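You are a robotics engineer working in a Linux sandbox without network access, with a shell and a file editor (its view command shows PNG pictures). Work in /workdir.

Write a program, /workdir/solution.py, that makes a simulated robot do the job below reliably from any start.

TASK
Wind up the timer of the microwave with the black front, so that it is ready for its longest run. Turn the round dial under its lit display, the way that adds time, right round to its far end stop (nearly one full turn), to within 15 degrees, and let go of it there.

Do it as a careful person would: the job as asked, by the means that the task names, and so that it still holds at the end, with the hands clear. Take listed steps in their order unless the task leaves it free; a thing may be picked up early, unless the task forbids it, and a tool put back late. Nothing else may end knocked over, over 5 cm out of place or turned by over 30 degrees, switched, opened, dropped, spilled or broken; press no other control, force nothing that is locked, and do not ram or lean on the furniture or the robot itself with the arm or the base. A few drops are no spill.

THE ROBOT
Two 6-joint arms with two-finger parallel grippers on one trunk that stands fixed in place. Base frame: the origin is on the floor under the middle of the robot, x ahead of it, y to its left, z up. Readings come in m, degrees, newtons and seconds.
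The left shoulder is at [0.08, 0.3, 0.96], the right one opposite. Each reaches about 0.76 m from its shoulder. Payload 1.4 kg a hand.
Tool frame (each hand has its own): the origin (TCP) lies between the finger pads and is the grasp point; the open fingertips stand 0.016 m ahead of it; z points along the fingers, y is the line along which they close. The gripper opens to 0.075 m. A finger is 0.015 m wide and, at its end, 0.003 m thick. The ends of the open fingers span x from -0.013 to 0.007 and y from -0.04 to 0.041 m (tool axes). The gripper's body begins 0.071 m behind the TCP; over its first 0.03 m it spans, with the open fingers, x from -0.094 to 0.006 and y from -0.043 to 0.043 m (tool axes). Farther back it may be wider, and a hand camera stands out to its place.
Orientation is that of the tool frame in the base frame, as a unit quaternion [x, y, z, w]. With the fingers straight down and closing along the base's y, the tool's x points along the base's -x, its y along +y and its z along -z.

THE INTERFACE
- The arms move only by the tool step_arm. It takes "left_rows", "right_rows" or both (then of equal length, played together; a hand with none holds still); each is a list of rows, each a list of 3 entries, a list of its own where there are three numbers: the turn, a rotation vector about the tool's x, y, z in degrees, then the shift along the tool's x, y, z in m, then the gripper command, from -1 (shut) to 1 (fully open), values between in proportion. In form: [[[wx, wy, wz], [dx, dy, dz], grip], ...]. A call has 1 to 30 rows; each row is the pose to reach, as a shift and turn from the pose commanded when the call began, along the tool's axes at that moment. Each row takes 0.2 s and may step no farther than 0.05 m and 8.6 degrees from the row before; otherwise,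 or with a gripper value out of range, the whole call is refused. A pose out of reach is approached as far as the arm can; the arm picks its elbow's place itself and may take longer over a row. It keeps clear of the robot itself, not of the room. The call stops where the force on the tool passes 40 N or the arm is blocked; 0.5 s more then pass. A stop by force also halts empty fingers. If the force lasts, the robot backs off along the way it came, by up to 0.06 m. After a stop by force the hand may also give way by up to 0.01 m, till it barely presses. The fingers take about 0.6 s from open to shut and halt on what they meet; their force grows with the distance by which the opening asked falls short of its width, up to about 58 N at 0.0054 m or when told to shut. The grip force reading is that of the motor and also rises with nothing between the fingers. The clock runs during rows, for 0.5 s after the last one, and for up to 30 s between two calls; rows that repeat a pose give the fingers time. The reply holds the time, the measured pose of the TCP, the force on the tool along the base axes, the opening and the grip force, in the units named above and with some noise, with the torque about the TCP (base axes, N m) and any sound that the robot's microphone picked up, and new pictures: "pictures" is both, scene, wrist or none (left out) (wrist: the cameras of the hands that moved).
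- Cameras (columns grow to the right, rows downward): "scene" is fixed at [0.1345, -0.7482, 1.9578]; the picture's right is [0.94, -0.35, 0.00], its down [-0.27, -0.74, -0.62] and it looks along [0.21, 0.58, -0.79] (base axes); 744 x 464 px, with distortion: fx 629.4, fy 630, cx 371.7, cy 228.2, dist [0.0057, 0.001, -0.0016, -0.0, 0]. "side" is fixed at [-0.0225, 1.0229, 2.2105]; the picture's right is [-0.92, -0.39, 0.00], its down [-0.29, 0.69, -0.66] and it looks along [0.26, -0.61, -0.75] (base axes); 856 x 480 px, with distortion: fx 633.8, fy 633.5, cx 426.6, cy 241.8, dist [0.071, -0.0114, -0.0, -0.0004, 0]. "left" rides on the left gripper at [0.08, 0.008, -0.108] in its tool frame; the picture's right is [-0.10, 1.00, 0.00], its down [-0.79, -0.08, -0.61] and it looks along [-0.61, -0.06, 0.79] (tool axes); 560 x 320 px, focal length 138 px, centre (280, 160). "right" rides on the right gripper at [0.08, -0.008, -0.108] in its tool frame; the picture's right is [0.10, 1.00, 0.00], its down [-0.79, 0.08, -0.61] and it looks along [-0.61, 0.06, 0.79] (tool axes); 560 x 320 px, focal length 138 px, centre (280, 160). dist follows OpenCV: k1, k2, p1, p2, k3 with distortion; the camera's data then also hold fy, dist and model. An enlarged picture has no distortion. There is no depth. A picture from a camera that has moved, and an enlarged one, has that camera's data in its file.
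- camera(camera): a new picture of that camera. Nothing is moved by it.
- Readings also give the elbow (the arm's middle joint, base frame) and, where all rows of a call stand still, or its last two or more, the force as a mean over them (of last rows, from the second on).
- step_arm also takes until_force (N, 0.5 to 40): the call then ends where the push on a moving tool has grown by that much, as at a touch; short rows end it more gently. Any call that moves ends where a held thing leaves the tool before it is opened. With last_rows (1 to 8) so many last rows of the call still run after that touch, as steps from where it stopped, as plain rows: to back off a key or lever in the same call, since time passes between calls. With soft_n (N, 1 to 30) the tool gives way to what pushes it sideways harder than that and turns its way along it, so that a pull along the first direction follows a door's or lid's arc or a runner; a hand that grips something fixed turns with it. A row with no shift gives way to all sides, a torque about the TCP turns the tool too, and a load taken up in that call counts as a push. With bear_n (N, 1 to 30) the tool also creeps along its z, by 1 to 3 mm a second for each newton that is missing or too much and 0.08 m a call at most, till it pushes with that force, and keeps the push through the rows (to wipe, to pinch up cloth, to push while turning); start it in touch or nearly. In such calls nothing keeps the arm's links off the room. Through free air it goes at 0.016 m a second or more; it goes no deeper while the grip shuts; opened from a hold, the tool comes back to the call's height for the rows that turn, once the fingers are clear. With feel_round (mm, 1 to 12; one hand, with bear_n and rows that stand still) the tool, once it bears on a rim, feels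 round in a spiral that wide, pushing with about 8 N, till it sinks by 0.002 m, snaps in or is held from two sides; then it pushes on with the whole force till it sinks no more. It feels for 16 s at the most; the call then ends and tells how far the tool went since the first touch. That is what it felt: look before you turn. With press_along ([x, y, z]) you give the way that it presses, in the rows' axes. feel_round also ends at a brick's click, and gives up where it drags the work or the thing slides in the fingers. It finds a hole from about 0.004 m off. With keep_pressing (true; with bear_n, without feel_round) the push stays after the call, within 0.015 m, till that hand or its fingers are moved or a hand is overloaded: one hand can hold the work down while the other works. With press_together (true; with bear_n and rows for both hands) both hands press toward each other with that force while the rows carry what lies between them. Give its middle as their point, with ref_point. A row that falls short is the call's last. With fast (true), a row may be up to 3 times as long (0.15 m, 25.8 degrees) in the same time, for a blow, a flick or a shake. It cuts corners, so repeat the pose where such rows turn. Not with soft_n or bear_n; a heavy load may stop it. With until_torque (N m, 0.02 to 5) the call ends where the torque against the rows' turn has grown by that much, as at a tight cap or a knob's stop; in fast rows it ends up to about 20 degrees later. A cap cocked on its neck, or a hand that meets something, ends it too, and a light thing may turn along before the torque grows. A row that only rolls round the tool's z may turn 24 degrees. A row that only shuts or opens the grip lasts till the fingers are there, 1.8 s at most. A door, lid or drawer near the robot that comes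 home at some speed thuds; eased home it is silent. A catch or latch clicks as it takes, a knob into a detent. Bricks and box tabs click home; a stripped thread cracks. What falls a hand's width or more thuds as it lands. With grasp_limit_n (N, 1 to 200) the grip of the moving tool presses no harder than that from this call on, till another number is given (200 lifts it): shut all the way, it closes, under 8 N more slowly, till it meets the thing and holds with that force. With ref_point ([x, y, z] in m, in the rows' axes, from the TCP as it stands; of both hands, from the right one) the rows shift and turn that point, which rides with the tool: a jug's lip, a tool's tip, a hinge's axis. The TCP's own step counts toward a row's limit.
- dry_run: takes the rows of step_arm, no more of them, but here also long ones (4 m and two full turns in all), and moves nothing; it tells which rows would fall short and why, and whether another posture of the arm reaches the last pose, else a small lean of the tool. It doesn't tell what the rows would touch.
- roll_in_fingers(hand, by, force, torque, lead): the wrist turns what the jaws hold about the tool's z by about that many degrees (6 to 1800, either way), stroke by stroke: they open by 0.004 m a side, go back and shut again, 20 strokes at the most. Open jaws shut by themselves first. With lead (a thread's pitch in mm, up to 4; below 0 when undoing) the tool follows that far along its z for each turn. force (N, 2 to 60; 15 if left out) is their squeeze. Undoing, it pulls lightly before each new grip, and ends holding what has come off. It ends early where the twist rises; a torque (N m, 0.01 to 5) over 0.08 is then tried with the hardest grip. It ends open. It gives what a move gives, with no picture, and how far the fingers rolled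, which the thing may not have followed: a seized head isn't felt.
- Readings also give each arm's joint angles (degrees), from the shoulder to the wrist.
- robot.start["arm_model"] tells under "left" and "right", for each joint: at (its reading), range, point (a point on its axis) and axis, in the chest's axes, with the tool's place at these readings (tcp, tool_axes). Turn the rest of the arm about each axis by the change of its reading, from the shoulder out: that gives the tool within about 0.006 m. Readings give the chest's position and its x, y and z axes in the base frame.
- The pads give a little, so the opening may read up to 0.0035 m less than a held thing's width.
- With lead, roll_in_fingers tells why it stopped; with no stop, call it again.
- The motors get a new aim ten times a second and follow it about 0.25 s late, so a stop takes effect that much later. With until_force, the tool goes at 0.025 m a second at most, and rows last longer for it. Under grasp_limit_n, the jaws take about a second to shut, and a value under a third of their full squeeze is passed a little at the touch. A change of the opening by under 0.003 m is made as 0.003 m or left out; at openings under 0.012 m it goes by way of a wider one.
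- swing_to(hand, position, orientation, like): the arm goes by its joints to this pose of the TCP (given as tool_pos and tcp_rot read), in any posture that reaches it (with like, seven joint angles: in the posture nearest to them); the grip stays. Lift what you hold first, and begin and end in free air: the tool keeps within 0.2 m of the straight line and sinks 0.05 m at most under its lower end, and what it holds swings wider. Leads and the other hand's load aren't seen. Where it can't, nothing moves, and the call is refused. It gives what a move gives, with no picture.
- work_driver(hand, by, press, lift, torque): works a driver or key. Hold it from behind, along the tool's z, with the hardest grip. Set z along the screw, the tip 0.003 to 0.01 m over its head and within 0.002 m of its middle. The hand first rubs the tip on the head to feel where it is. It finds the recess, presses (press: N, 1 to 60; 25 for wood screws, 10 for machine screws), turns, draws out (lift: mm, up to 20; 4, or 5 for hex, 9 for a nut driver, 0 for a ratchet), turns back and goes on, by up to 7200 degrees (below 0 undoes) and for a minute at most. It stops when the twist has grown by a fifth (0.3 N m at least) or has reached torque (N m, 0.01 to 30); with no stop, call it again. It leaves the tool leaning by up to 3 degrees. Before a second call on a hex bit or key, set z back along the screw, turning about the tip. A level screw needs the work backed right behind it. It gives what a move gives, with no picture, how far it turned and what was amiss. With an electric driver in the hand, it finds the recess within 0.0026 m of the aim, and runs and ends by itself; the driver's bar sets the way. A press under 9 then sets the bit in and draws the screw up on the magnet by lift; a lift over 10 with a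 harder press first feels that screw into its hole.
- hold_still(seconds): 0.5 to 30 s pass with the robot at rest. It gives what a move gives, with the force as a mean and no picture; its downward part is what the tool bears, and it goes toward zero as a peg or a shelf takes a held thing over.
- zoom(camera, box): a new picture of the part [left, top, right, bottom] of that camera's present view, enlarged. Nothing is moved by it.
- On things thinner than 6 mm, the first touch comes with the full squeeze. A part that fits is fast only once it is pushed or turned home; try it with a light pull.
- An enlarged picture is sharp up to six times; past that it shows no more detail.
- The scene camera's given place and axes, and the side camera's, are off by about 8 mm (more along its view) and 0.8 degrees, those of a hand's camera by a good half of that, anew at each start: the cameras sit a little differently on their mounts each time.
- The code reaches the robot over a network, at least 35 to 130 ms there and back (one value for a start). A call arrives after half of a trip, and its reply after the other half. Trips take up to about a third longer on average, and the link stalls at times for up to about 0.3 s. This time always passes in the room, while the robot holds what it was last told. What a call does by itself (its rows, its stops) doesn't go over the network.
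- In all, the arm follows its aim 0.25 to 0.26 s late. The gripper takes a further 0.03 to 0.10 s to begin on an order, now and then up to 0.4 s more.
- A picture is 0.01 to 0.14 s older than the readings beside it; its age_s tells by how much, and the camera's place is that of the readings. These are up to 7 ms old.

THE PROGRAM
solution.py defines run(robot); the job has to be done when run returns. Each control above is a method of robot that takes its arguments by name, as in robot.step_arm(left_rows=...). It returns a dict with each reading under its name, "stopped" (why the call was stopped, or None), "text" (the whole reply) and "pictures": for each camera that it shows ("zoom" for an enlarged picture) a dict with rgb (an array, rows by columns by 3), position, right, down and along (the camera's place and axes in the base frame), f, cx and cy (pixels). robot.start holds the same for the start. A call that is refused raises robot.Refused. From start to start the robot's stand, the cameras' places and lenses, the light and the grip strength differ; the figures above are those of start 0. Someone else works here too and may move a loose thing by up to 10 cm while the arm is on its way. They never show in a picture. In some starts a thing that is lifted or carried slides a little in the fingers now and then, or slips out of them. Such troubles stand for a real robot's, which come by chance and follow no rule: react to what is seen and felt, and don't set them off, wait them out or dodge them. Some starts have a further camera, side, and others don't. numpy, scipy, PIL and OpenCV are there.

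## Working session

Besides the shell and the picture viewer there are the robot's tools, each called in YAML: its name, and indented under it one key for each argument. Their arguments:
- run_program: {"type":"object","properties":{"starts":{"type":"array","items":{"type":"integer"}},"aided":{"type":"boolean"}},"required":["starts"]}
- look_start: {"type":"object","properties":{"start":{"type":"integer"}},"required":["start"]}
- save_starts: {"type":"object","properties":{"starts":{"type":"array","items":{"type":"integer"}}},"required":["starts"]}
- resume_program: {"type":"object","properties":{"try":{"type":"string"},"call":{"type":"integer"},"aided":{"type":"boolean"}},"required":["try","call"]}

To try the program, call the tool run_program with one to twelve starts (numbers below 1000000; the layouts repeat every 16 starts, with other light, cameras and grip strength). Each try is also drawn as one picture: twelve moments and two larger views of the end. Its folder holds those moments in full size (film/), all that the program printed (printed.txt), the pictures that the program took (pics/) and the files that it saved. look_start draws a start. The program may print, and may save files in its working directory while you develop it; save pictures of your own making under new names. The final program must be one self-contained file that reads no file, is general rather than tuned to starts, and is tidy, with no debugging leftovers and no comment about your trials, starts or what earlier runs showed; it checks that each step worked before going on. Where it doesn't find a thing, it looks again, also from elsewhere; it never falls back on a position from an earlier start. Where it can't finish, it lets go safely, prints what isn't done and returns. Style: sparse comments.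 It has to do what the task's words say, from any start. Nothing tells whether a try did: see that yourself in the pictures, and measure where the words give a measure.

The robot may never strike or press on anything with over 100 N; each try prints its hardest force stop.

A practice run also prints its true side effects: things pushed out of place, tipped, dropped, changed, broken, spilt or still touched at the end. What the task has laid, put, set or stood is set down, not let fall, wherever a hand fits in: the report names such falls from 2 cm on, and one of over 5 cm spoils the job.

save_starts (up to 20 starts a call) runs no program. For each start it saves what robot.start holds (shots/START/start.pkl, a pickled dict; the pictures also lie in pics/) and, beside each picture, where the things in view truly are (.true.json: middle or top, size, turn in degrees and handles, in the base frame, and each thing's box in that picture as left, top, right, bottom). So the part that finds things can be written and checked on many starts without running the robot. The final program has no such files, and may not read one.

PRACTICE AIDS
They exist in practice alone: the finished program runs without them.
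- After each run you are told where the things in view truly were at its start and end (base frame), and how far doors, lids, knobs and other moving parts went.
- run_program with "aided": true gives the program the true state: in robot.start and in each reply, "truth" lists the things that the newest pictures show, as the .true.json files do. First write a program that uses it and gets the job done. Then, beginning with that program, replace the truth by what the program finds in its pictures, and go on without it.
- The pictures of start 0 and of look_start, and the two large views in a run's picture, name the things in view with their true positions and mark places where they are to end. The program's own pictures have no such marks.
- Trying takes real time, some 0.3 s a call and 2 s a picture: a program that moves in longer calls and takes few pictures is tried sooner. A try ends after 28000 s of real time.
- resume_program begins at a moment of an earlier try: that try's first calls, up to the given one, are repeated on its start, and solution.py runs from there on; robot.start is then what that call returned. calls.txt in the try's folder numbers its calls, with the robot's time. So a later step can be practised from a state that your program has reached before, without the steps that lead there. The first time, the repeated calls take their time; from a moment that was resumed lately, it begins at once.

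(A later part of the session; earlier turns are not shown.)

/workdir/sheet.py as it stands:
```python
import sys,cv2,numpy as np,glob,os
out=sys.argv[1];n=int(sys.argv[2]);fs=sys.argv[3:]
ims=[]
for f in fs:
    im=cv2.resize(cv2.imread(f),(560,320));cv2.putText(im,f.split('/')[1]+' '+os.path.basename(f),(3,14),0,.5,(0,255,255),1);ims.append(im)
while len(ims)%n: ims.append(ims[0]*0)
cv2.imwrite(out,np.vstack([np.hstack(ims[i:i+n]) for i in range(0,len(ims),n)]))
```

```bash
cd /workdir; cat > solution.py <<'E'
"""Wind the microwave's time dial clockwise to its end stop.

The lit display tells where the dial is. The arm's readings are too coarse to grip by, so the
hand camera, calibrated on the fingertips, guides each grip and reads the dial's pointer after
each stroke.
"""
import cv2
import numpy as np
from scipy import ndimage
from scipy.optimize import least_squares
from scipy.spatial.transform import Rotation

AHEAD = np.array([1.0, 0.0, 0.0])
UP = np.array([0.0, 0.0, 1.0])

# The microwave's panel (m).
DIAL_RADIUS = 0.0203
DIAL_HEIGHT = 0.021
DIAL_BELOW_DISPLAY = 0.091
DIGITS_SPREAD = 0.0182  # standard deviation of the lit digits along their row

# The gripper, in its tool frame (m).
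TIP_CORNER = np.array([0.0055, 0.0, 0.016])
TIP_THICKNESS = 0.003
GRIP_POINT = np.array([-0.001, 0.0, 0.002])  # where the middle of the dial's face is held

OPEN, SHUT = 1.0, -1.0
GRIP_FORCE = 15
STANDOFF = 0.04
ROLL_FROM, ROLL_TO = 12.0, 100.0  # keeps the hand from sweeping low beside the microwave
MAX_STROKES = 10


class Unfinished(Exception):
    pass


def unit(v):
    return v / np.linalg.norm(v, axis=-1, keepdims=True)


def panel_axes(normal):
    """Right and up on the panel, for a normal that points into it."""
    right = unit(np.cross(normal, UP))
    return np.array([right, np.cross(right, normal)])


def facing(normal, roll=0.0, dip=0.0):
    """Tool orientation along the normal; at roll 0 the hand camera is underneath."""
    right, up = panel_axes(normal)
    level = Rotation.from_matrix(np.column_stack([-up, -right, normal]))
    return level * Rotation.from_euler("YZ", [dip, roll], degrees=True)


def camera_axes(pic):
    return np.array([pic["right"], pic["down"], pic["along"]])


def project(pic, points):
    local = (points - pic["position"]) @ camera_axes(pic).T
    flat = local[..., :2] / np.maximum(local[..., 2:], 1e-3)
    return pic["f"] * flat + [pic["cx"] - 0.5, pic["cy"] - 0.5]


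def rays(pic, pixels):
    flat = (np.asarray(pixels, float) - [pic["cx"] - 0.5, pic["cy"] - 0.5]) / pic["f"]
    return unit(flat @ camera_axes(pic)[:2] + pic["along"])


def on_plane(pic, directions, point, normal):
    reach = (point - pic["position"]) @ normal / (directions @ normal)
    return pic["position"] + directions * reach[..., None]


def grey(pic, blur):
    return ndimage.gaussian_filter(pic["rgb"].astype(np.float32).mean(2), blur)


def cyan(pic, blur):
    rgb = pic["rgb"].astype(np.float32)
    return ndimage.gaussian_filter(np.maximum(rgb[..., 1:].min(2) - 1.15 * rgb[..., 0], 0), blur)


def sample(pic, image, points):
    uv = project(pic, points).astype(np.float32)
    return cv2.remap(image, uv, None, cv2.INTER_LINEAR, borderMode=cv2.BORDER_REPLICATE)


def spokes(normal, degrees):
    """Directions on the panel, clockwise from twelve o'clock."""
    angles = np.radians(degrees)
    return np.column_stack([np.sin(angles), np.cos(angles)]) @ panel_axes(normal)


def zoom(robot, camera, pixel, half_height):
    height, width = robot.start["pictures"][camera]["rgb"].shape[:2]
    size = np.array([width, height])
    half = size * np.clip(half_height / height, 1 / 12, 1 / 2)
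    middle = np.clip(pixel, half, size - half)
    box = np.round(np.r_[middle - half, middle + half]).astype(int).tolist()
    return robot.zoom(camera=camera, box=box)["pictures"]["zoom"]


def glows(pic):
    glow = cyan(pic, 2.0)
    peaks = np.argwhere((glow == ndimage.maximum_filter(glow, 61)) & (glow > 3))
    return [peak[::-1] for peak in sorted(peaks, key=lambda peak: -glow[tuple(peak)])[:3]]


def display_in(pic, normal):
    """Middle of the lit digits, placed in depth by their size, or None."""
    glow = cyan(pic, 1.5)
    glow -= np.median(glow)
    if glow.max() < 15:
        return None
    strong = glow > 0.25 * glow.max()
    labels, count = ndimage.label(ndimage.maximum_filter(strong, 21))
    labels *= strong
    best = 1 + np.argmax(ndimage.sum(glow, labels, range(1, count + 1)))
    hull = cv2.convexHull(np.argwhere(labels == best)[:, ::-1].astype(np.int32))
    window = cv2.fillConvexPoly(np.zeros(glow.shape, np.uint8), hull, 1) > 0
    image = grey(pic, 0.6)
    dark, bright = np.percentile(image[window], [20, 97])
    lit = np.argwhere(window & (image > dark + 0.6 * (bright - dark)))[:, ::-1]
    if len(lit) < 100 or bright - dark < 50:
        return None
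    points = on_plane(pic, rays(pic, lit), pic["position"] + normal, normal)
    _, high, wide = np.sqrt(abs(np.linalg.eigvalsh(np.cov(points.T))))
    if not 2.4 * high < wide < 3.7 * high:
        return None
    return pic["position"] + (points.mean(0) - pic["position"]) * DIGITS_SPREAD / wide


def dial_under_display(robot, camera, pic):
    """Rough place of the dial's face from one camera, or None."""
    for pixel in glows(pic):
        display = display_in(zoom(robot, camera, pixel, 48), AHEAD)
        if display is not None:
            return display - DIAL_BELOW_DISPLAY * UP - DIAL_HEIGHT * AHEAD
    return None


def brightest_disc(pic, guess, normal):
    """Middle of the most disc-like bright thing of about the dial's size near the guess."""
    step = 0.0006
    span = np.arange(-0.055, 0.055, step)
    grid = guess + np.stack(np.meshgrid(span, span), -1) @ panel_axes(normal)
    flat = np.log(sample(pic, grey(pic, 1.0), grid) + 20)
    slope_y, slope_x = np.gradient(ndimage.gaussian_filter(flat, 1.3))
    slope = np.hypot(slope_x, slope_y) + 0.03
    y, x = np.mgrid[-46:47, -46:47]
    radius = np.hypot(x, y) + 1e-6
    found = []
    for scale in np.arange(0.8, 1.25, 0.03):
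        ring = np.exp(-0.5 * ((radius - scale * DIAL_RADIUS / step) / 1.2) ** 2)
        ring /= -ring.sum() * radius
        score = (cv2.filter2D(slope_x / slope, -1, ring * x)
                 + cv2.filter2D(slope_y / slope, -1, ring * y))
        point = grid[np.unravel_index(score.argmax(), score.shape)]
        found.append((score.max(), pic["position"] + (point - pic["position"]) / scale))
    return max(found, key=lambda item: item[0])[1]


def rim_rays(pic, face, normal, band):
    """Rays to the outermost clear fall in brightness near the expected rim."""
    radii = DIAL_RADIUS + np.arange(-band, band, 0.0001)
    grid = face + spokes(normal, np.arange(0, 360, 2))[:, None] * radii[:, None]
    polar = np.sqrt(sample(pic, grey(pic, 0.7), grid))
    fall = -ndimage.gaussian_filter(polar, (1, 2), order=(0, 1), mode=("wrap", "nearest"))
    steepest = fall.max(1)
    peaks = (fall == ndimage.maximum_filter1d(fall, 5, 1)) & (fall >= 0.5 * steepest[:, None])
    outermost = (peaks * np.arange(len(radii))).argmax(1)
    clear = np.flatnonzero(steepest > 0.04)
    return unit(grid[clear, outermost[clear]] - pic["position"])


def dial_in(pic, guess, normal):
    """Middle of the dial's face and its axis, from a circle fitted to the rim, or None."""
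    axes = panel_axes(normal)

    def circle(x):
        return x[:3], unit(normal + x[3:] @ axes)

    def misses_mm(x, edge):
        face, axis = circle(x)
        radii = np.linalg.norm(on_plane(pic, edge, face, axis) - face, axis=1)
        return 1000 * (radii - DIAL_RADIUS)

    x = np.r_[brightest_disc(pic, guess, normal), 0, 0]
    for band in (0.003, 0.0015):
        edge = rim_rays(pic, *circle(x), band)
        if len(edge) < 90:
            return None
        x = least_squares(misses_mm, x, args=(edge,), loss="cauchy", f_scale=0.3, x_scale="jac").x
    on_rim = np.count_nonzero(abs(misses_mm(x, edge)) < 0.5)
    print("   rim", on_rim, np.round(x[:3] * 1000, 1), np.round(np.degrees(circle(x)[1][1:]), 1))  # DEV
    return circle(x) if on_rim >= 110 and np.linalg.norm(x[3:]) < 0.25 else None


def pointer_in(pic, face, normal):
    """Angle of the white mark, clockwise from twelve o'clock, or None."""
    degrees = np.arange(360)
    line = face - 0.0015 * normal + spokes(normal, degrees)[:, None] * np.linspace(0.009, 0.016, 15)[:, None]
    across = spokes(normal, degrees + 90)[:, None]
    image = grey(pic, 1.0)
    left, *middle, right = (sample(pic, image, line + mm / 1000 * across).mean(1)
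                            for mm in (-2.5, -0.8, 0, 0.8, 2.5))
    ridge = np.mean(middle, 0) - np.maximum(left, right)
    ridge = ndimage.gaussian_filter1d(ridge, 1.5, mode="wrap")
    angle = int(ridge.argmax())
    rival = np.roll(ridge, -angle)[20:-20].max()
    print("   pointer", angle, round(ridge[angle], 1), round(rival, 1))  # DEV
    return angle if ridge[angle] > max(8, 2 * rival) else None


def camera_shift(pic, tips):
    """How far the hand camera sits from its given place, by the two fingertips, or None."""
    image = grey(pic, 1.0)
    level, _ = cv2.threshold(image.astype(np.uint8), 0, 255, cv2.THRESH_OTSU)
    labels, _ = ndimage.label(ndimage.binary_opening(image < level, iterations=2))
    seen = []
    for label in np.unique(labels[-1][labels[-1] > 0]):
        pixels = np.argwhere(labels == label)[:, ::-1]
        top = pixels[:, 1].min()
        if len(pixels) > 2000 and top > 0:
            seen.append([pixels[pixels[:, 1] < top + 4, 0].mean(), top])
    if len(seen) != 2:
        return None
    across = np.array([np.eye(3) - np.outer(ray, ray) for ray in rays(pic, sorted(seen))])
    wanted = np.einsum("nij,nj->ni", across, tips - pic["position"]).ravel()
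    shift = np.linalg.lstsq(across.reshape(6, 3), wanted, rcond=None)[0]
    miss = np.linalg.norm(across.reshape(6, 3) @ shift - wanted)
    print("   shift(cam axes)", np.round(camera_axes(pic) @ shift * 1000, 1), round(miss * 1000, 2))  # DEV
    return shift if miss < 0.0015 and np.linalg.norm(shift) < 0.03 else None


class Arm:
    def __init__(self, robot, side):
        self.robot, self.side = robot, side
        self.readings = robot.start
        self.grip = OPEN
        self.aim = position, rotation = self.pose()
        self.lens = robot.start["pictures"][side]
        self.mount = rotation.inv().apply(np.vstack([self.lens["position"] - position,
                                                     camera_axes(self.lens)]))
        self.mount_shift = np.zeros(3)

    def read(self, name):
        return np.array(self.readings[f"{self.side}_{name}"])

    def pose(self):
        return self.read("tool_pos"), Rotation.from_quat(self.read("tcp_rot"))

    def step(self, position, rotation, pace=0.03, turn_pace=8.0, **options):
        """Go straight to a pose; returns why the arm stopped early, if it did."""
        back = self.aim[1].inv()
        shift = back.apply(position - self.aim[0])
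        turn = (back * rotation).as_rotvec(degrees=True)
        count = min(30, 1 + int(max(np.linalg.norm(shift) / pace, np.linalg.norm(turn) / turn_pace)))
        rows = [[(turn * part).tolist(), (shift * part).tolist(), self.grip]
                for part in np.arange(1, count + 1) / count]
        self.readings = self.robot.step_arm(**{f"{self.side}_rows": rows}, **options)
        stopped = self.readings["stopped"]
        print("     t", self.readings["time_s"], "p", np.round(self.pose()[0] * 1000, 1), "lag", np.round((self.pose()[0] - position) * 1000, 1), "j6", self.read("joint angles")[6], "F", self.read("ft_force"), "M", self.read("moment"), "w", self.read("width"), self.read("grip_force"), stopped or "", *[l for l in self.readings["text"].split("\n") if "sound" in l or "heard" in l])  # DEV
        self.aim = self.pose() if stopped else (position, rotation)
        return stopped

    def move(self, position, rotation, **options):
        stopped = self.step(position, rotation, **options)
        if stopped:
            raise Unfinished(f"the arm was stopped on its way: {stopped}")

    def settle(self, position, rotation, tolerance):
        """Nudge the soft arm until its readings show the pose."""
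        for _ in range(6):
            now, turned = self.pose()
            turn = rotation * turned.inv()
            if turn.magnitude() < np.radians(1.5):
                if np.linalg.norm(position - now) < tolerance:
                    return
                turn = Rotation.identity()
            self.move(self.aim[0] + 0.85 * (position - now), turn * self.aim[1], pace=0.01)

    def set_grip(self, grip, **options):
        self.grip = grip
        self.step(*self.aim, **options)

    def look(self, point, radius):
        """Enlarged hand picture of what lies within the radius of a point."""
        position, rotation = self.pose()
        offset, right, down, along = rotation.apply(self.mount)
        shift = rotation.apply(self.mount_shift)
        view = dict(self.lens, position=position + offset + shift, right=right, down=down, along=along)
        half_height = view["f"] * radius / ((point - view["position"]) @ along)
        pic = zoom(self.robot, self.side, project(view, point), half_height)
        return dict(pic, position=pic["position"] + shift)

    def calibrate_camera(self):
        position, rotation = self.pose()
        half = np.array([0, (self.read("width") + TIP_THICKNESS) / 2, 0])
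        tips = position + rotation.apply([TIP_CORNER - half, TIP_CORNER + half])
        shift = camera_shift(self.look(tips.mean(0), 0.036), tips)
        if shift is not None:
            self.mount_shift += rotation.inv().apply(shift)
        return shift is not None


class Winder:
    def __init__(self, robot):
        self.robot = robot
        self.arm = None
        self.face = None
        self.axis = AHEAD

    def locate(self):
        for camera in ("scene", "side"):
            if camera in self.robot.start["pictures"]:
                self.face = dial_under_display(self.robot, camera, self.robot.start["pictures"][camera])
                print("coarse", camera, self.face)  # DEV
                if self.face is not None:
                    return
        raise Unfinished("no display")

    def come_up(self):
        arm = self.arm = Arm(self.robot, "left" if self.face[1] > 0.03 else "right")
        position, rotation = arm.pose()
        arm.move(position + [-0.01, 0, 0.07], rotation)
        arm.move(position + 0.22 * UP, facing(AHEAD, dip=45))
        for dip in (20, 28, 12, 0):
            arm.move(self.face - 0.18 * AHEAD + 0.2 * UP, facing(AHEAD, dip=dip))
            if arm.calibrate_camera():
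                break
        else:
            raise Unfinished("no tips")
        arm.move(self.face - 0.15 * AHEAD + 0.01 * UP, facing(AHEAD, ROLL_TO))
        self.face = dial_under_display(self.robot, arm.side, self.robot.camera(camera=arm.side)["pictures"][arm.side])
        print("hand", self.face)  # DEV
        self.see()
        arm.move(*self.hold_pose(ROLL_TO, 0.07))
        self.see()

    def see(self):
        pic = self.arm.look(self.face, 0.04)
        dial = dial_in(pic, self.face, self.axis)
        if dial is None:
            raise Unfinished("no dial")
        self.face = dial[0]
        self.axis = unit(self.axis + 0.6 * dial[1])
        p, r = self.arm.pose(); print("   face in tool", np.round(r.inv().apply(self.face - p) * 1000, 1))  # DEV
        return pointer_in(pic, *dial)

    def hold_pose(self, roll, gap):
        rotation = facing(self.axis, roll)
        return self.face - gap * self.axis - rotation.apply(GRIP_POINT), rotation

    def wind(self):
        arm = self.arm
        arm.move(*self.hold_pose(ROLL_TO, STANDOFF))
        self.see()
        for stroke in range(4):
            print("stroke", stroke)
            arm.move(*self.hold_pose(ROLL_FROM, STANDOFF))
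            self.see()
            arm.settle(*self.hold_pose(ROLL_FROM, 0.025), 0.005)
            arm.settle(*self.hold_pose(ROLL_FROM, 0), 0.002)
            self.see()
            arm.settle(*self.hold_pose(ROLL_FROM, 0), 0.002)
            arm.set_grip(SHUT, grasp_limit_n=GRIP_FORCE)
            arm.set_grip(SHUT)
            self.see()
            if stroke == 0:
                for c in ("scene", "side"):
                    zoom(self.robot, c, project(self.robot.start["pictures"][c], self.true), 45)
            for i in range(8):
                if arm.step(arm.aim[0], arm.aim[1] * Rotation.from_euler("z", 11, degrees=True), until_torque=0.3):
                    print(arm.readings["text"])
                    break
            self.see()
            arm.set_grip(OPEN)
            self.see()
            arm.move(arm.aim[0] - STANDOFF * self.axis, arm.aim[1], pace=0.015)
            arm.move(*self.hold_pose(ROLL_TO, STANDOFF))
            self.see()
        arm.move(*self.hold_pose(ROLL_TO, 0.12))
        self.robot.camera(camera=arm.side)


def run(robot):
    winder = Winder(robot)
    winder.locate()
    winder.true = winder.face
    winder.come_up()
    winder.wind()
E
```

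```text
(no output)
```

run_program:
  starts: [6]

```text
start 6: the program crashed; ended at 24 s after 24 calls; force stops 0; side effects: none; picture: runs/004_start6/film.png
truly, at the start (base frame, m): microwave time dial middle [0.713, -0.008, 1.057], turned to 0.0 degrees (shut 0.0, open 330.0); soup cup middle [0.6, -0.18, 0.938], turned -107.0 degrees; ladle middle [0.59, -0.4, 0.943], turned -90.0 degrees; top wrap drawer middle [0.674, -0.375, 0.736], slid to 0.0 (shut 0.0, open 0.4); soup kettle heat dial middle [0.728, -0.38, 0.952], turned to 210.0 degrees (shut 210.0, open 0.0); soup cup middle [0.6, -0.6, 0.938], turned 99.0 degrees; microwave door middle [0.738, 0.236, 1.051], turned to 0.0 degrees (shut 0.0, open 100.0); catering can middle [0.678, 0.27, 0.592], turned -94.0 degrees; microwave start button middle [0.722, -0.03, 0.949], slid to -0.0 (shut 0.0, open 0.002); bun steamer power switch middle [0.719, 0.58, 0.975], turned to -18.0 degrees (shut -18.0, open 18.0); microwave stop button middle [0.722, 0.014, 0.949], slid to -0.0 (shut 0.0, open 0.002)
truly, at the end (base frame, m): microwave time dial middle [0.713, -0.008, 1.057], turned to 0.0 degrees (shut 0.0, open 330.0); microwave stop button middle [0.722, 0.014, 0.949], slid to -0.0 (shut 0.0, open 0.002); microwave start button middle [0.722, -0.03, 0.949], slid to -0.0 (shut 0.0, open 0.002); microwave door middle [0.738, 0.236, 1.051], turned to 0.0 degrees (shut 0.0, open 100.0); soup cup middle [0.605, -0.187, 0.938], turned -110.0 degrees; microwave turntable middle [0.918, 0.228, 0.948], turned to 0.0 degrees (shut 0.0, open 90.0); soup kettle heat dial middle [0.728, -0.38, 0.952], turned to 210.0 degrees (shut 210.0, open 0.0); catering can middle [0.678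, 0.27, 0.592], turned -94.0 degrees; soup kettle middle [0.903, -0.38, 1.05], turned -90.0 degrees; bun steamer power switch middle [0.719, 0.58, 0.975], turned to -18.0 degrees (shut -18.0, open 18.0); soup kettle lid middle [0.903, -0.38, 1.225], turned -90.0 degrees
truly, parts that move: microwave time dial turns from 0 (shut) to 330 (open) degrees: 0 at the start, 0 to 0 on the way, 0 at the end; top wrap drawer slides from 0 (shut) to 400 (open) mm: 0 at the start, 0 to 0 on the way, 0 at the end; soup kettle heat dial turns from 210 (shut) to 0 (open) degrees: 210 at the start, 210 to 210 on the way, 210 at the end; microwave door turns from 0 (shut) to 100 (open) degrees: 0 at the start, 0 to 0 on the way, 0 at the end; microwave start button slides from 0 (shut) to 2 (open) mm: -0 at the start, -0 to -0 on the way, -0 at the end; bun steamer power switch turns from -18 (shut) to 18 (open) degrees: -18 at the start, -18 to -18 on the way, -18 at the end; microwave stop button slides from 0 (shut) to 2 (open) mm: -0 at the start, -0 to -0 on the way, -0 at the end; microwave turntable turns from 0 (shut) to 90 (open) degrees: 0 at the start, 0 to 0 on the way, 0 at the end
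F [ 0.9 -1.   2.5] M [-0.11  0.09  0.07] w 0.075 0.0 
hand [ 0.67046796 -0.00721255  1.099398  ]
   rim 180 [ 695.8  -10.9 1094.2] [-4.1  2.3]
   face in tool [ 57.   48.2 168.7]
   pointer 2 53.6 1.5
     t 10.9 p [ 593.9  -47.7 1070.8] lag [-30.  -39.7 -22.5] j6 101.6 F [-7.5 -3.9 -0.3] M [ 0.09 -0.09 -0.06] w 0.075 0.3 
   rim 171 [ 695.4  -12.1 1088.6] [-1.9  4.5]
   face in tool [41.5 14.  99.8]
   pointer 1 71.3 -1.4
     t 12.1 p [ 622.6  -47.5 1061.4] lag [-30.9 -37.6 -25.7] j6 100.9 F [-5.8 -1.4  1.3] M [ 0.02  0.01 -0.07] w 0.075 0.0 
   rim 157 [ 693.5  -11.3 1086.8] [-3.4  3.3]
   face in tool [42.  19.4 69.6]
   pointer 3 48.2 -2.1
stroke 0
     t 15.2 p [ 623.5  -50.1 1057.7] lag [-28.2 -40.7 -26.2] j6 12.7 F [-0.3  0.5 -1.1] M [ 0.1  -0.06 -0.02] w 0.075 0.0 
   rim 155 [ 696.9   -2.  1092. ] [-1.   7.2]
   face in tool [-23.1  56.9  71.5]
   pointer 296 19.0 1.4
     t 17.4 p [ 664.3   -9.1 1085.1] lag [-27.  -41.5 -25.4] j6 8.9 F [-7.  -5.2 -1.2] M [ 0.07 -0.11  0.02] w 0.075 0.0 
     t 18.2 p [ 670.4   -1.5 1087.3] lag [-25.8 -40.8 -26.5] j6 8.9 F [-9.2 -6.7 -1.5] M [ 0.1  -0.13  0.03] w 0.075 0.1 
     t 19.4 p [6.8890e+02 8.0000e-01 1.0897e+03] lag [-28.3 -38.3 -27.2] j6 8.9 F [-8.9 -4.9 -1.6] M [ 0.08 -0.08  0.  ] w 0.075 0.1 
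     t 20.3 p [ 690.8    0.  1089.9] lag [-31.6 -37.  -28.1] j6 8.9 F [-18.9 -10.3  -1.6] M [ 0.09 -0.13  0.3 ] w 0.0748 0.0 
     t 21.1 p [ 6.9130e+02 -2.0000e-01  1.0906e+03] lag [-34.7 -35.7 -28.2] j6 8.5 F [-19.5  -9.1  -1. ] M [ 0.07 -0.09  0.61] w 0.0745 0.1 
     t 21.9 p [ 6.9160e+02 -2.0000e-01  1.0906e+03] lag [-37.6 -34.4 -28.5] j6 8.1 F [-7.7 -0.1  5.2] M [-0.16  0.09  0.93] w 0.0742 0.0 
     t 22.7 p [ 6.9230e+02 -4.0000e-01  1.0898e+03] lag [-39.8 -33.3 -29.6] j6 8.2 F [-13.8  -2.    6. ] M [-0.18  0.27  1.07] w 0.0741 0.0 
     t 23.6 p [ 6.9240e+02 -9.0000e-01  1.0891e+03] lag [-42.  -32.6 -31.2] j6 8.2 F [-35.  -15.6  -1.1] M [-0.01 -0.09  1.1 ] w 0.0741 0.1 
   rim 55 [ 690.1   12.8 1121.6] [-2.6 -0.3]
Traceback (most recent call last):
  File "solution.py", line 393, in run
    winder.wind()
    ~~~~~~~~~~~^^
  File "solution.py", line 366, in wind
    self.see()
    ~~~~~~~~^^
  File "solution.py", line 346, in see
    raise Unfinished("no dial")
<run_path>.Unfinished: no dial
```

```bash
cd /workdir; head -12 runs/004_start6/printed.txt; ls runs/004_start6/pics/*.png runs/004_start6/film; python3 sheet.py s.png 3 $(ls runs/004_start6/pics/*.png | tail -n +5)
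```

```text
coarse scene [ 0.70277692 -0.02017514  1.05492697]
     t 1.4 p [ 388.3 -303.4  949.6] lag [-0.3 -0.4 -4.5] j6 -0.3 F [-2.4 -0.7 -2.6] M [-0.03 -0.04  0.02] w 0.075 0.0 
     t 3.2 p [ 398.4 -302.5 1103.4] lag [-0.2  0.5 -0.7] j6 -0.4 F [-0.1  0.5  0.6] M [-0.03  0.02 -0.07] w 0.075 0.1 
     t 6.0 p [ 506.2  -57.1 1227.5] lag [-16.6 -36.9 -27.4] j6 17.3 F [ 1.2  0.8 -0.8] M [ 0.01 -0.03 -0.01] w 0.075 0.1 
   shift(cam axes) [-2.6 -2.3  7.9] 0.22
     t 9.3 p [ 524.3  -59.2 1046.4] lag [-28.5 -39.  -18.5] j6 102.1 F [ 0.9 -1.   2.5] M [-0.11  0.09  0.07] w 0.075 0.0 
hand [ 0.67046796 -0.00721255  1.099398  ]
   rim 180 [ 695.8  -10.9 1094.2] [-4.1  2.3]
   face in tool [ 57.   48.2 168.7]
   pointer 2 53.6 1.5
     t 10.9 p [ 593.9  -47.7 1070.8] lag [-30.  -39.7 -22.5] j6 101.6 F [-7.5 -3.9 -0.3] M [ 0.09 -0.09 -0.06] w 0.075 0.3 
   rim 171 [ 695.4  -12.1 1088.6] [-1.9  4.5]
runs/004_start6/pics/000_left.png
runs/004_start6/pics/000_right.png
runs/004_start6/pics/000_scene.png
runs/004_start6/pics/000_side.png
runs/004_start6/pics/001_zoom.png
runs/004_start6/pics/006_zoom.png
runs/004_start6/pics/008_right.png
runs/004_start6/pics/009_zoom.png
runs/004_start6/pics/010_zoom.png
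runs/004_start6/pics/012_zoom.png
runs/004_start6/pics/015_zoom.png
runs/004_start6/pics/017_zoom.png
runs/004_start6/pics/028_zoom.png

runs/004_start6/film:
00_0s.png
01_0s.png
02_6s.png
03_6s.png
04_11s.png
05_11s.png
06_17s.png
07_17s.png
08_23s.png
09_23s.png
10_24s.png
11_24s.png
```

View /workdir/runs/004_start6/film.png

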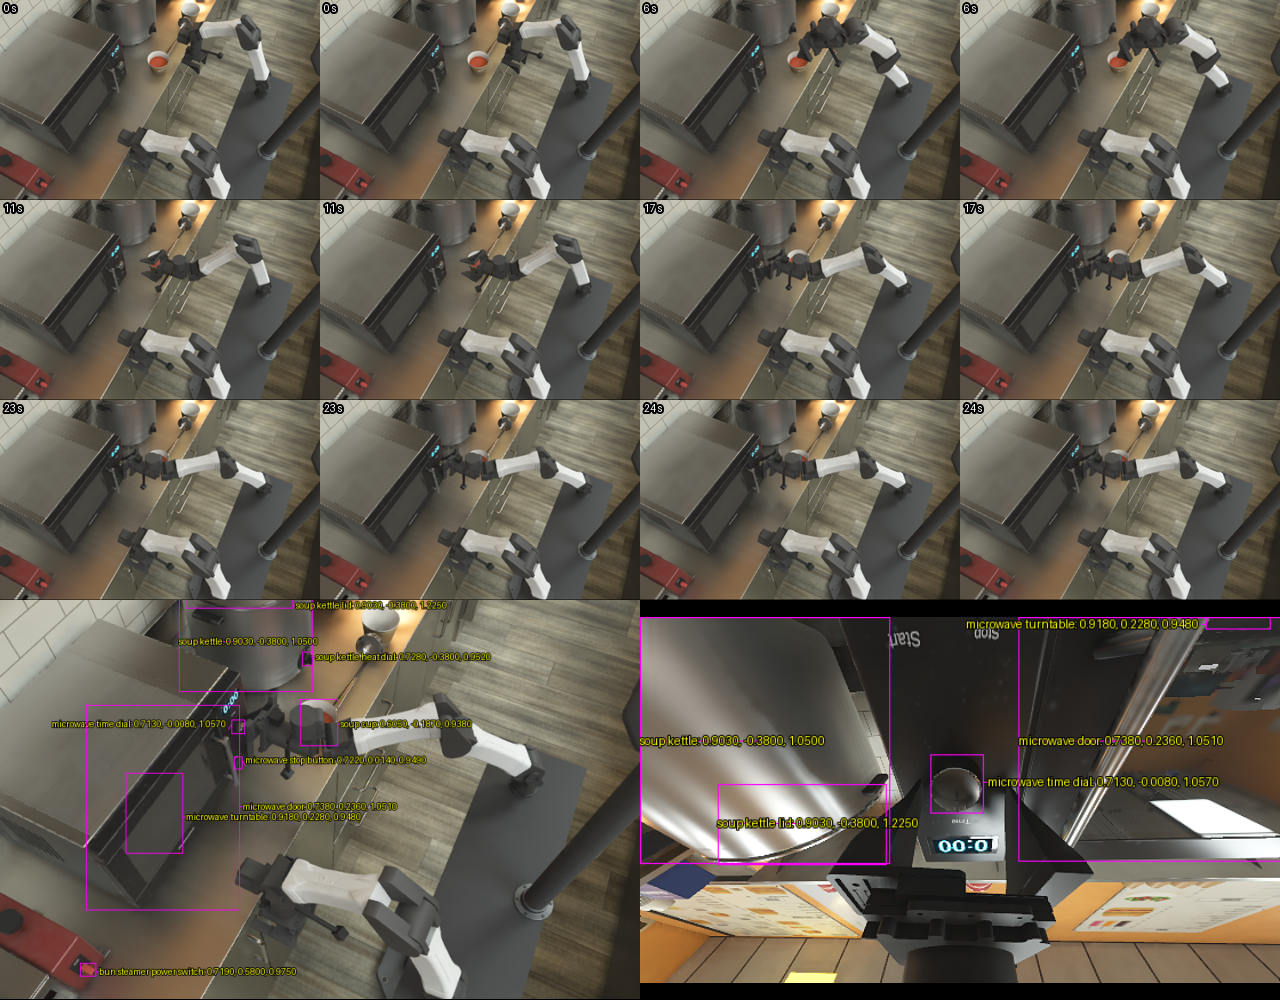

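View /workdir/s.png

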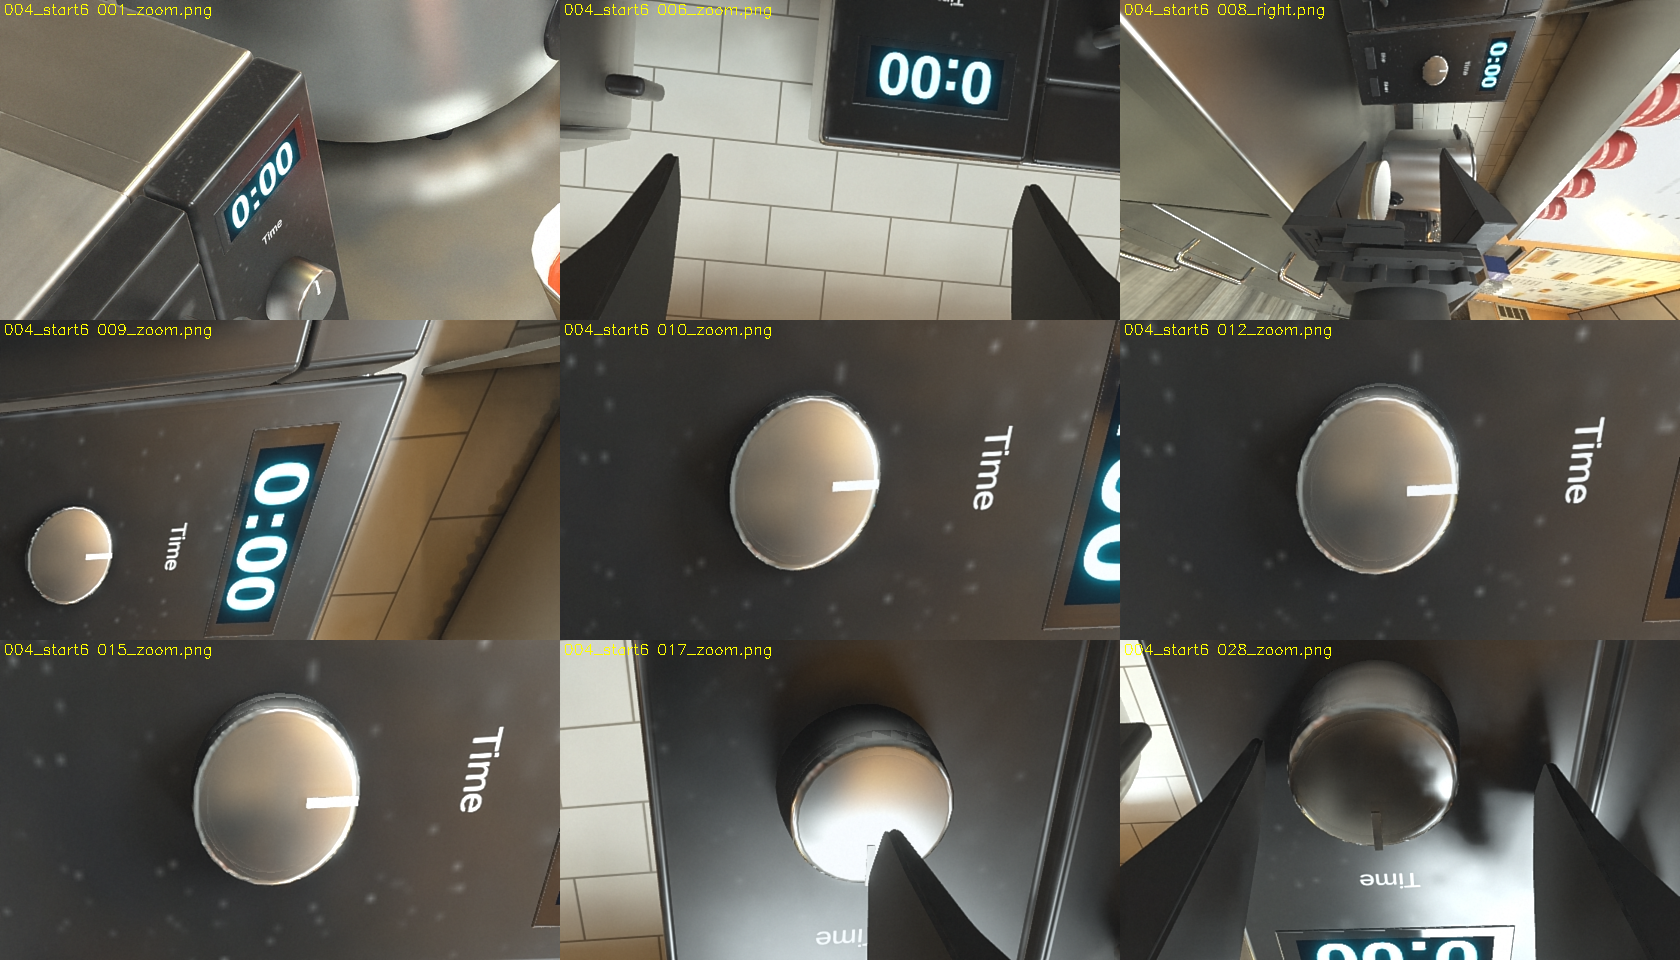

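```bash
cd /workdir; python3 - <<'E'
s=open('solution.py').read()
a=s.index('def camera_shift');b=s.index('class Arm')
s=s[:a]+'''def finger_peaks(dark):
    """Top points of the large dark shapes that rise from the picture's lower edge."""
    _, labels, stats, _ = cv2.connectedComponentsWithStats(
        cv2.morphologyEx(dark.astype(np.uint8), cv2.MORPH_OPEN, np.ones((5, 5), np.uint8)))
    peaks = []
    for label in np.unique(labels[-1][labels[-1] > 0]):
        top = stats[label, cv2.CC_STAT_TOP]
        if stats[label, cv2.CC_STAT_AREA] > 2000 and top > 0:
            peaks.append([np.nonzero(labels[top:top + 4] == label)[1].mean(), top])
    return sorted(peaks)


def camera_shift(pic, tips):
    """How far the hand camera sits from its given place, by the two fingertips, or None."""
    image = grey(pic, 1.0)
    shifts = []
    for level in np.geomspace(*(1 + np.percentile(image, [3, 80])), 24):
        peaks = finger_peaks(image < level)
        if len(peaks) != 2:
            continue
        across = np.array([np.eye(3) - np.outer(ray, ray) for ray in rays(pic, peaks)])
        wanted = np.einsum("nij,nj->ni", across, tips - pic["position"]).ravel()
        shift, miss, *_ = np.linalg.lstsq(across.reshape(6, 3), wanted, rcond=None)
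        if np.sqrt(miss.sum()) < 0.001 and np.linalg.norm(shift) < 0.03:
            shifts.append(shift)
    groups = [[other for other in shifts if np.linalg.norm(other - shift) < 0.0007] for shift in shifts]
    agreeing = max(groups, key=len, default=[])
    if agreeing: print("   shift(cam axes)", np.round(camera_axes(pic) @ np.mean(agreeing, 0) * 1000, 1), len(agreeing), len(shifts))  # DEV
    return np.mean(agreeing, 0) if len(agreeing) >= 4 else None


'''+s[b:]
s=s.replace('''        self.aim = self.pose() if stopped else (position, rotation)
''','''        now, turned = self.pose()
        fell_short = (np.linalg.norm(position - now) > 0.02
                      or (rotation * turned.inv()).magnitude() > np.radians(5))
        self.aim = (now, turned) if stopped or fell_short else (position, rotation)
''')
s=s.replace('''        for dip in (20, 28, 12, 0):
            arm.move(self.face - 0.18 * AHEAD + 0.2 * UP, facing(AHEAD, dip=dip))
''','''        outward = unit((self.face - arm.shoulder) * [1, 1, 0])
        for dip in (22, 30, 14, 0):
            arm.move(self.face - 0.22 * outward + 0.21 * UP, facing(outward, dip=dip))
''')
s=s.replace('''        self.mount_shift = np.zeros(3)
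''','''        self.mount_shift = np.zeros(3)
        self.shoulder = np.add(robot.start["chest position"], robot.start["arm_model"][side]["point"][0])
''')
s=s.replace("0.15 * AHEAD + 0.01 * UP","0.15 * AHEAD + 0.03 * UP")
s=s.replace("def settle(self, position, rotation, tolerance):","def settle(self, position, rotation, tolerance, nudges=6):").replace("        for _ in range(6):\n            now","        for _ in range(nudges):\n            now")
s=s.replace("[-0.001, 0.0, 0.002]","[-0.002, 0.0, 0.003]")
s=s.replace('''    def hold_pose''','''    def peek(self):
        face, axis = self.face, self.axis
        try:
            self.see()
        except Unfinished:
            pass
        self.face, self.axis = face, axis

    def hold_pose''')
a=s.index('            arm.settle(*self.hold_pose(ROLL_FROM, 0.025)');b=s.index('            if stroke == 0')
s=s[:a]+'''            arm.settle(*self.hold_pose(ROLL_FROM, 0.025), 0.003)
            self.peek()
            arm.move(arm.aim[0] + 0.012 * self.axis, arm.aim[1])
            self.peek()
            arm.settle(*self.hold_pose(ROLL_FROM, 0), 0.002, 2)
            self.peek()
            arm.set_grip(SHUT, grasp_limit_n=GRIP_FORCE)
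            arm.set_grip(SHUT)
            self.peek()
'''+s[b:]
s=s.replace('''            self.see()
            arm.set_grip(OPEN)
            self.see()
''','''            self.peek()
            arm.set_grip(OPEN)
            self.peek()
''')
s=s.replace('AHEAD = np.array([1.0','np.set_printoptions(suppress=True)  # DEV\nAHEAD = np.array([1.0')
open('solution.py','w').write(s)
E
cat > t4.py <<'E'
from solution import *
import pickle,glob,kin
for f in sorted(glob.glob('runs/003*/log.pkl')):
    L=pickle.load(open(f,'rb'));h=L['hand']
    for k in ('open','half'):
        c,r=L[k];R=Rotation.from_quat(r[h+'_tcp_rot']);p=np.array(r[h+'_tool_pos'])
        half=np.array([0,(r[h+'_width']+TIP_THICKNESS)/2,0]);print(f,k,end='')
        camera_shift(c,p+R.apply([TIP_CORNER-half,TIP_CORNER+half]))
d=pickle.load(open('shots/0/start.pkl','rb'))
for dial in [(.602,-.008),(.702,-.058),(.722,.008),(.652,.042)]:
    face=np.r_[dial,1.067];o=unit((face-[.06,-.3,0])*[1,1,0])
    for dip in (0,22,30):
        q,e=kin.ik(d['arm_model']['right'],face-.22*o+.21*UP,facing(o,dip=dip).as_matrix(),[20,10,0,80,20,90,0]);print(dial,dip,q.round(),round(e,1))
E
python3 t4.py
```

```text
runs/003_start0/log.pkl openruns/003_start0/log.pkl halfruns/003_start14/log.pkl open   shift(cam axes) [ 4.3 -3.8  5. ] 3 3
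runs/003_start14/log.pkl half   shift(cam axes) [ 4.1 -3.6  4.4] 3 5
runs/003_start3/log.pkl open   shift(cam axes) [2.8 4.7 5.8] 1 1
runs/003_start3/log.pkl half   shift(cam axes) [2.2 3.  9.8] 1 2
runs/003_start4/log.pkl open   shift(cam axes) [ 1.2 -0.1  0.8] 4 4
runs/003_start4/log.pkl half   shift(cam axes) [ 1.3 -0.1  1.1] 4 4
runs/003_start6/log.pkl open   shift(cam axes) [-3.1 -2.6  8.2] 6 6
runs/003_start6/log.pkl half   shift(cam axes) [-3.  -2.4  8.6] 3 5
runs/003_start9/log.pkl openruns/003_start9/log.pkl half(0.602, -0.008) 0 [ 28. -20.   0.  97.  13.  90.   0.] 0.0
(0.602, -0.008) 22 [28. -1.  0. 58. 55. 90.  0.] 0.0
(0.602, -0.008) 30 [28. 14.  0. 29. 77. 90.  0.] 0.0
(0.702, -0.058) 0 [21. -6.  0. 87.  9. 90.  0.] 0.0
(0.702, -0.058) 22 [21. 18.  0. 34. 60. 90.  0.] 0.0
(0.702, -0.058) 30 [21. 28.  0. 14. 74. 90.  0.] 16.3
(0.722, 0.008) 0 [25.  4.  0. 77.  9. 90.  0.] 0.0
(0.722, 0.008) 22 [25. 32.  0. 14. 64. 90.  0.] 8.8
(0.722, 0.008) 30 [25. 32.  0. 14. 67. 90.  0.] 30.4
(0.652, 0.042) 0 [30. -6.  0. 87.  9. 90.  0.] 0.0
(0.652, 0.042) 22 [30. 17.  0. 36. 59. 90.  0.] 0.0
(0.652, 0.042) 30 [30. 28.  0. 14. 75. 90.  0.] 15.6
```

```bash
cd /workdir; python3 - <<'E'
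s=open('solution.py').read()
s=s.replace('''        outward = unit((self.face - arm.shoulder) * [1, 1, 0])
''','''        way = (self.face - arm.shoulder) * [1, 1, 0]
        outward = unit(way)
        above = self.face - max(0.2, np.linalg.norm(way) - 0.41) * outward + 0.21 * UP
''').replace("arm.move(self.face - 0.22 * outward + 0.21 * UP,","arm.move(above,")
open('solution.py','w').write(s)
E
```

```text
(no output)
```

run_program:
  starts: [6]

```text
start 6: the program ran to its end; ended at 123 s after 123 calls; force stops 0; side effects: none; picture: runs/005_start6/film.png
truly, at the start (base frame, m): microwave time dial middle [0.713, -0.008, 1.057], turned to 0.0 degrees (shut 0.0, open 330.0); soup cup middle [0.6, -0.18, 0.938], turned -107.0 degrees; ladle middle [0.59, -0.4, 0.943], turned -90.0 degrees; top wrap drawer middle [0.674, -0.375, 0.736], slid to 0.0 (shut 0.0, open 0.4); soup kettle heat dial middle [0.728, -0.38, 0.952], turned to 210.0 degrees (shut 210.0, open 0.0); soup cup middle [0.6, -0.6, 0.938], turned 99.0 degrees; microwave door middle [0.738, 0.236, 1.051], turned to 0.0 degrees (shut 0.0, open 100.0); catering can middle [0.678, 0.27, 0.592], turned -94.0 degrees; microwave start button middle [0.722, -0.03, 0.949], slid to -0.0 (shut 0.0, open 0.002); bun steamer power switch middle [0.719, 0.58, 0.975], turned to -18.0 degrees (shut -18.0, open 18.0); microwave stop button middle [0.722, 0.014, 0.949], slid to -0.0 (shut 0.0, open 0.002)
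truly, at the end (base frame, m): microwave time dial middle [0.713, -0.008, 1.057], turned to 329.9 degrees (shut 0.0, open 330.0); microwave start button middle [0.722, -0.03, 0.949], slid to -0.0 (shut 0.0, open 0.002); microwave stop button middle [0.722, 0.014, 0.949], slid to -0.0 (shut 0.0, open 0.002); soup cup middle [0.6, -0.18, 0.938], turned -107.0 degrees; microwave door middle [0.738, 0.236, 1.051], turned to 0.0 degrees (shut 0.0, open 100.0); soup kettle heat dial middle [0.728, -0.38, 0.952], turned to 210.0 degrees (shut 210.0, open 0.0); catering can middle [0.678, 0.27, 0.592], turned -94.0 degrees; microwave turntable middle [0.918, 0.228, 0.948], turned to 0.0 degrees (shut 0.0, open 90.0); bun steamer power switch middle [0.719, 0.58, 0.975], turned to -18.0 degrees (shut -18.0, open 18.0)
truly, parts that move: microwave time dial turns from 0 (shut) to 330 (open) degrees: 0 at the start, 0 to 329.9 on the way, 329.9 at the end; top wrap drawer slides from 0 (shut) to 400 (open) mm: 0 at the start, 0 to 0 on the way, 0 at the end; soup kettle heat dial turns from 210 (shut) to 0 (open) degrees: 210 at the start, 210 to 210 on the way, 210 at the end; microwave door turns from 0 (shut) to 100 (open) degrees: 0 at the start, 0 to 0 on the way, 0 at the end; microwave start button slides from 0 (shut) to 2 (open) mm: -0 at the start, -0 to -0 on the way, -0 at the end; bun steamer power switch turns from -18 (shut) to 18 (open) degrees: -18 at the start, -18 to -18 on the way, -18 at the end; microwave stop button slides from 0 (shut) to 2 (open) mm: -0 at the start, -0 to -0 on the way, -0 at the end; microwave turntable turns from 0 (shut) to 90 (open) degrees: 0 at the start, 0 to 0 on the way, 0 at the end
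     t 111.5 p [ 690.3   -4.3 1083. ] lag [-3.9  0.9  0.9] j6 16.4 F [-2.8  0.9  2. ] M [-0.22  0.01  0.2 ] w 0.0462 9.5 
     t 113.0 p [ 690.3   -3.8 1077.9] lag [-3.9  1.4 -4.2] j6 29.7 F [-5.5  0.2  0.4] M [ 0.12 -0.07  0.31] w 0.0426 12.6 
     t 114.5 p [ 690.6   -1.9 1076.4] lag [-3.6  3.3 -5.7] j6 39.1 F [-2.6  1.2  1.4] M [-0.27  0.    0.05] w 0.0413 12.8  heard: click
     t 115.5 p [ 690.5   -0.9 1077. ] lag [-3.7  4.3 -5.1] j6 50.9 F [-2.3  1.2  1. ] M [-0.25  0.25 -0.15] w 0.0412 13.1 
     t 116.5 p [ 689.7   -0.6 1078.5] lag [-4.5  4.6 -3.6] j6 62.5 F [-0.3  3.5  0.2] M [-0.13  0.13 -0.09] w 0.0412 11.8 
     t 117.7 p [ 688.7    0.3 1079.4] lag [-5.5  5.5 -2.7] j6 70.5 F [-1.  -0.2  0.6] M [ 0.14  0.01 -0.11] w 0.0412 13.0 stopped in row 2 (right hand): the torque grew by the amount asked; the commanded pose is now the measured one heard: click
time_s: 117.7
left_tool_pos: [0.3963, 0.2992, 0.885]
left_tcp_rot: [0.005, 1.0, 0.003, -0.001]
left_ft_force: [-0.1, 0.5, 0.3]
left_moment: [0.0, 0.02, 0.0]
left_width: 0.075
left_grip_force: 0.1
left_joint angles: [0.3, 26.7, 0.0, 93.4, 60.0, 90.4, -0.3]
left_elbow: [0.1991, 0.299, 1.196]
right_tool_pos: [0.6887, 0.0003, 1.0794]
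right_tcp_rot: [0.422, 0.526, 0.426, 0.603]
right_ft_force: [-1.0, -0.2, 0.6]
right_moment: [0.14, 0.01, -0.11]
right_width: 0.0412
right_grip_force: 13.0
right_joint angles: [30.3, 47.9, 0.0, 71.7, -35.9, 123.6, 70.5]
right_elbow: [0.2469, -0.1911, 1.137]
right joints allow a turn about the tool's z of: [40.0, -180.0]
chest position: [0.0001, 0.0001, 0.9601]
chest axes: [[1.0, 0.0, -0.0001], [0.0, 1.0, 0.0], [0.0001, 0.0, 1.0]]
heard: click
stopped in row 2 (right hand): the torque grew by the amount asked; the commanded pose is now the measured one
   rim 101 [ 701.3  -29.3 1091.2] [7.8 4.3]
     t 119.1 p [ 686.7    2.6 1089. ] lag [-2.   2.3  9.6] j6 70.7 F [-2.1 -0.4 -0.4] M [-0.06  0.13 -0.02] w 0.0749 0.0 
   rim 156 [ 689.7  -11.7 1082.7] [-2.   4.6]
   face in tool [-11.9 -10.    3.1]
   pointer 311 7.5 2.5
     t 120.5 p [ 651.8    1.9 1065.8] lag [ 2.8  0.5 -8.6] j6 70.6 F [ 3.   1.1 -1.3] M [0.03 0.02 0.04] w 0.075 0.1 
     t 121.9 p [ 650.4   -3.  1090.2] lag [-0.8 -0.7  5.9] j6 95.4 F [-4.4 -2.7  1.8] M [-0.09  0.07 -0.05] w 0.075 0.1 
   rim 173 [ 690.1  -12.6 1083.3] [-1.6  4.8]
   face in tool [-10.7 -10.4  38.6]
   pointer 333 105.3 0.4
     t 123.3 p [ 571.9   -9.  1062.1] lag [ 4.  -1.8 -8. ] j6 95.3 F [ 5.2  3.3 -1.3] M [-0.04  0.06  0.09] w 0.075 0.1
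```

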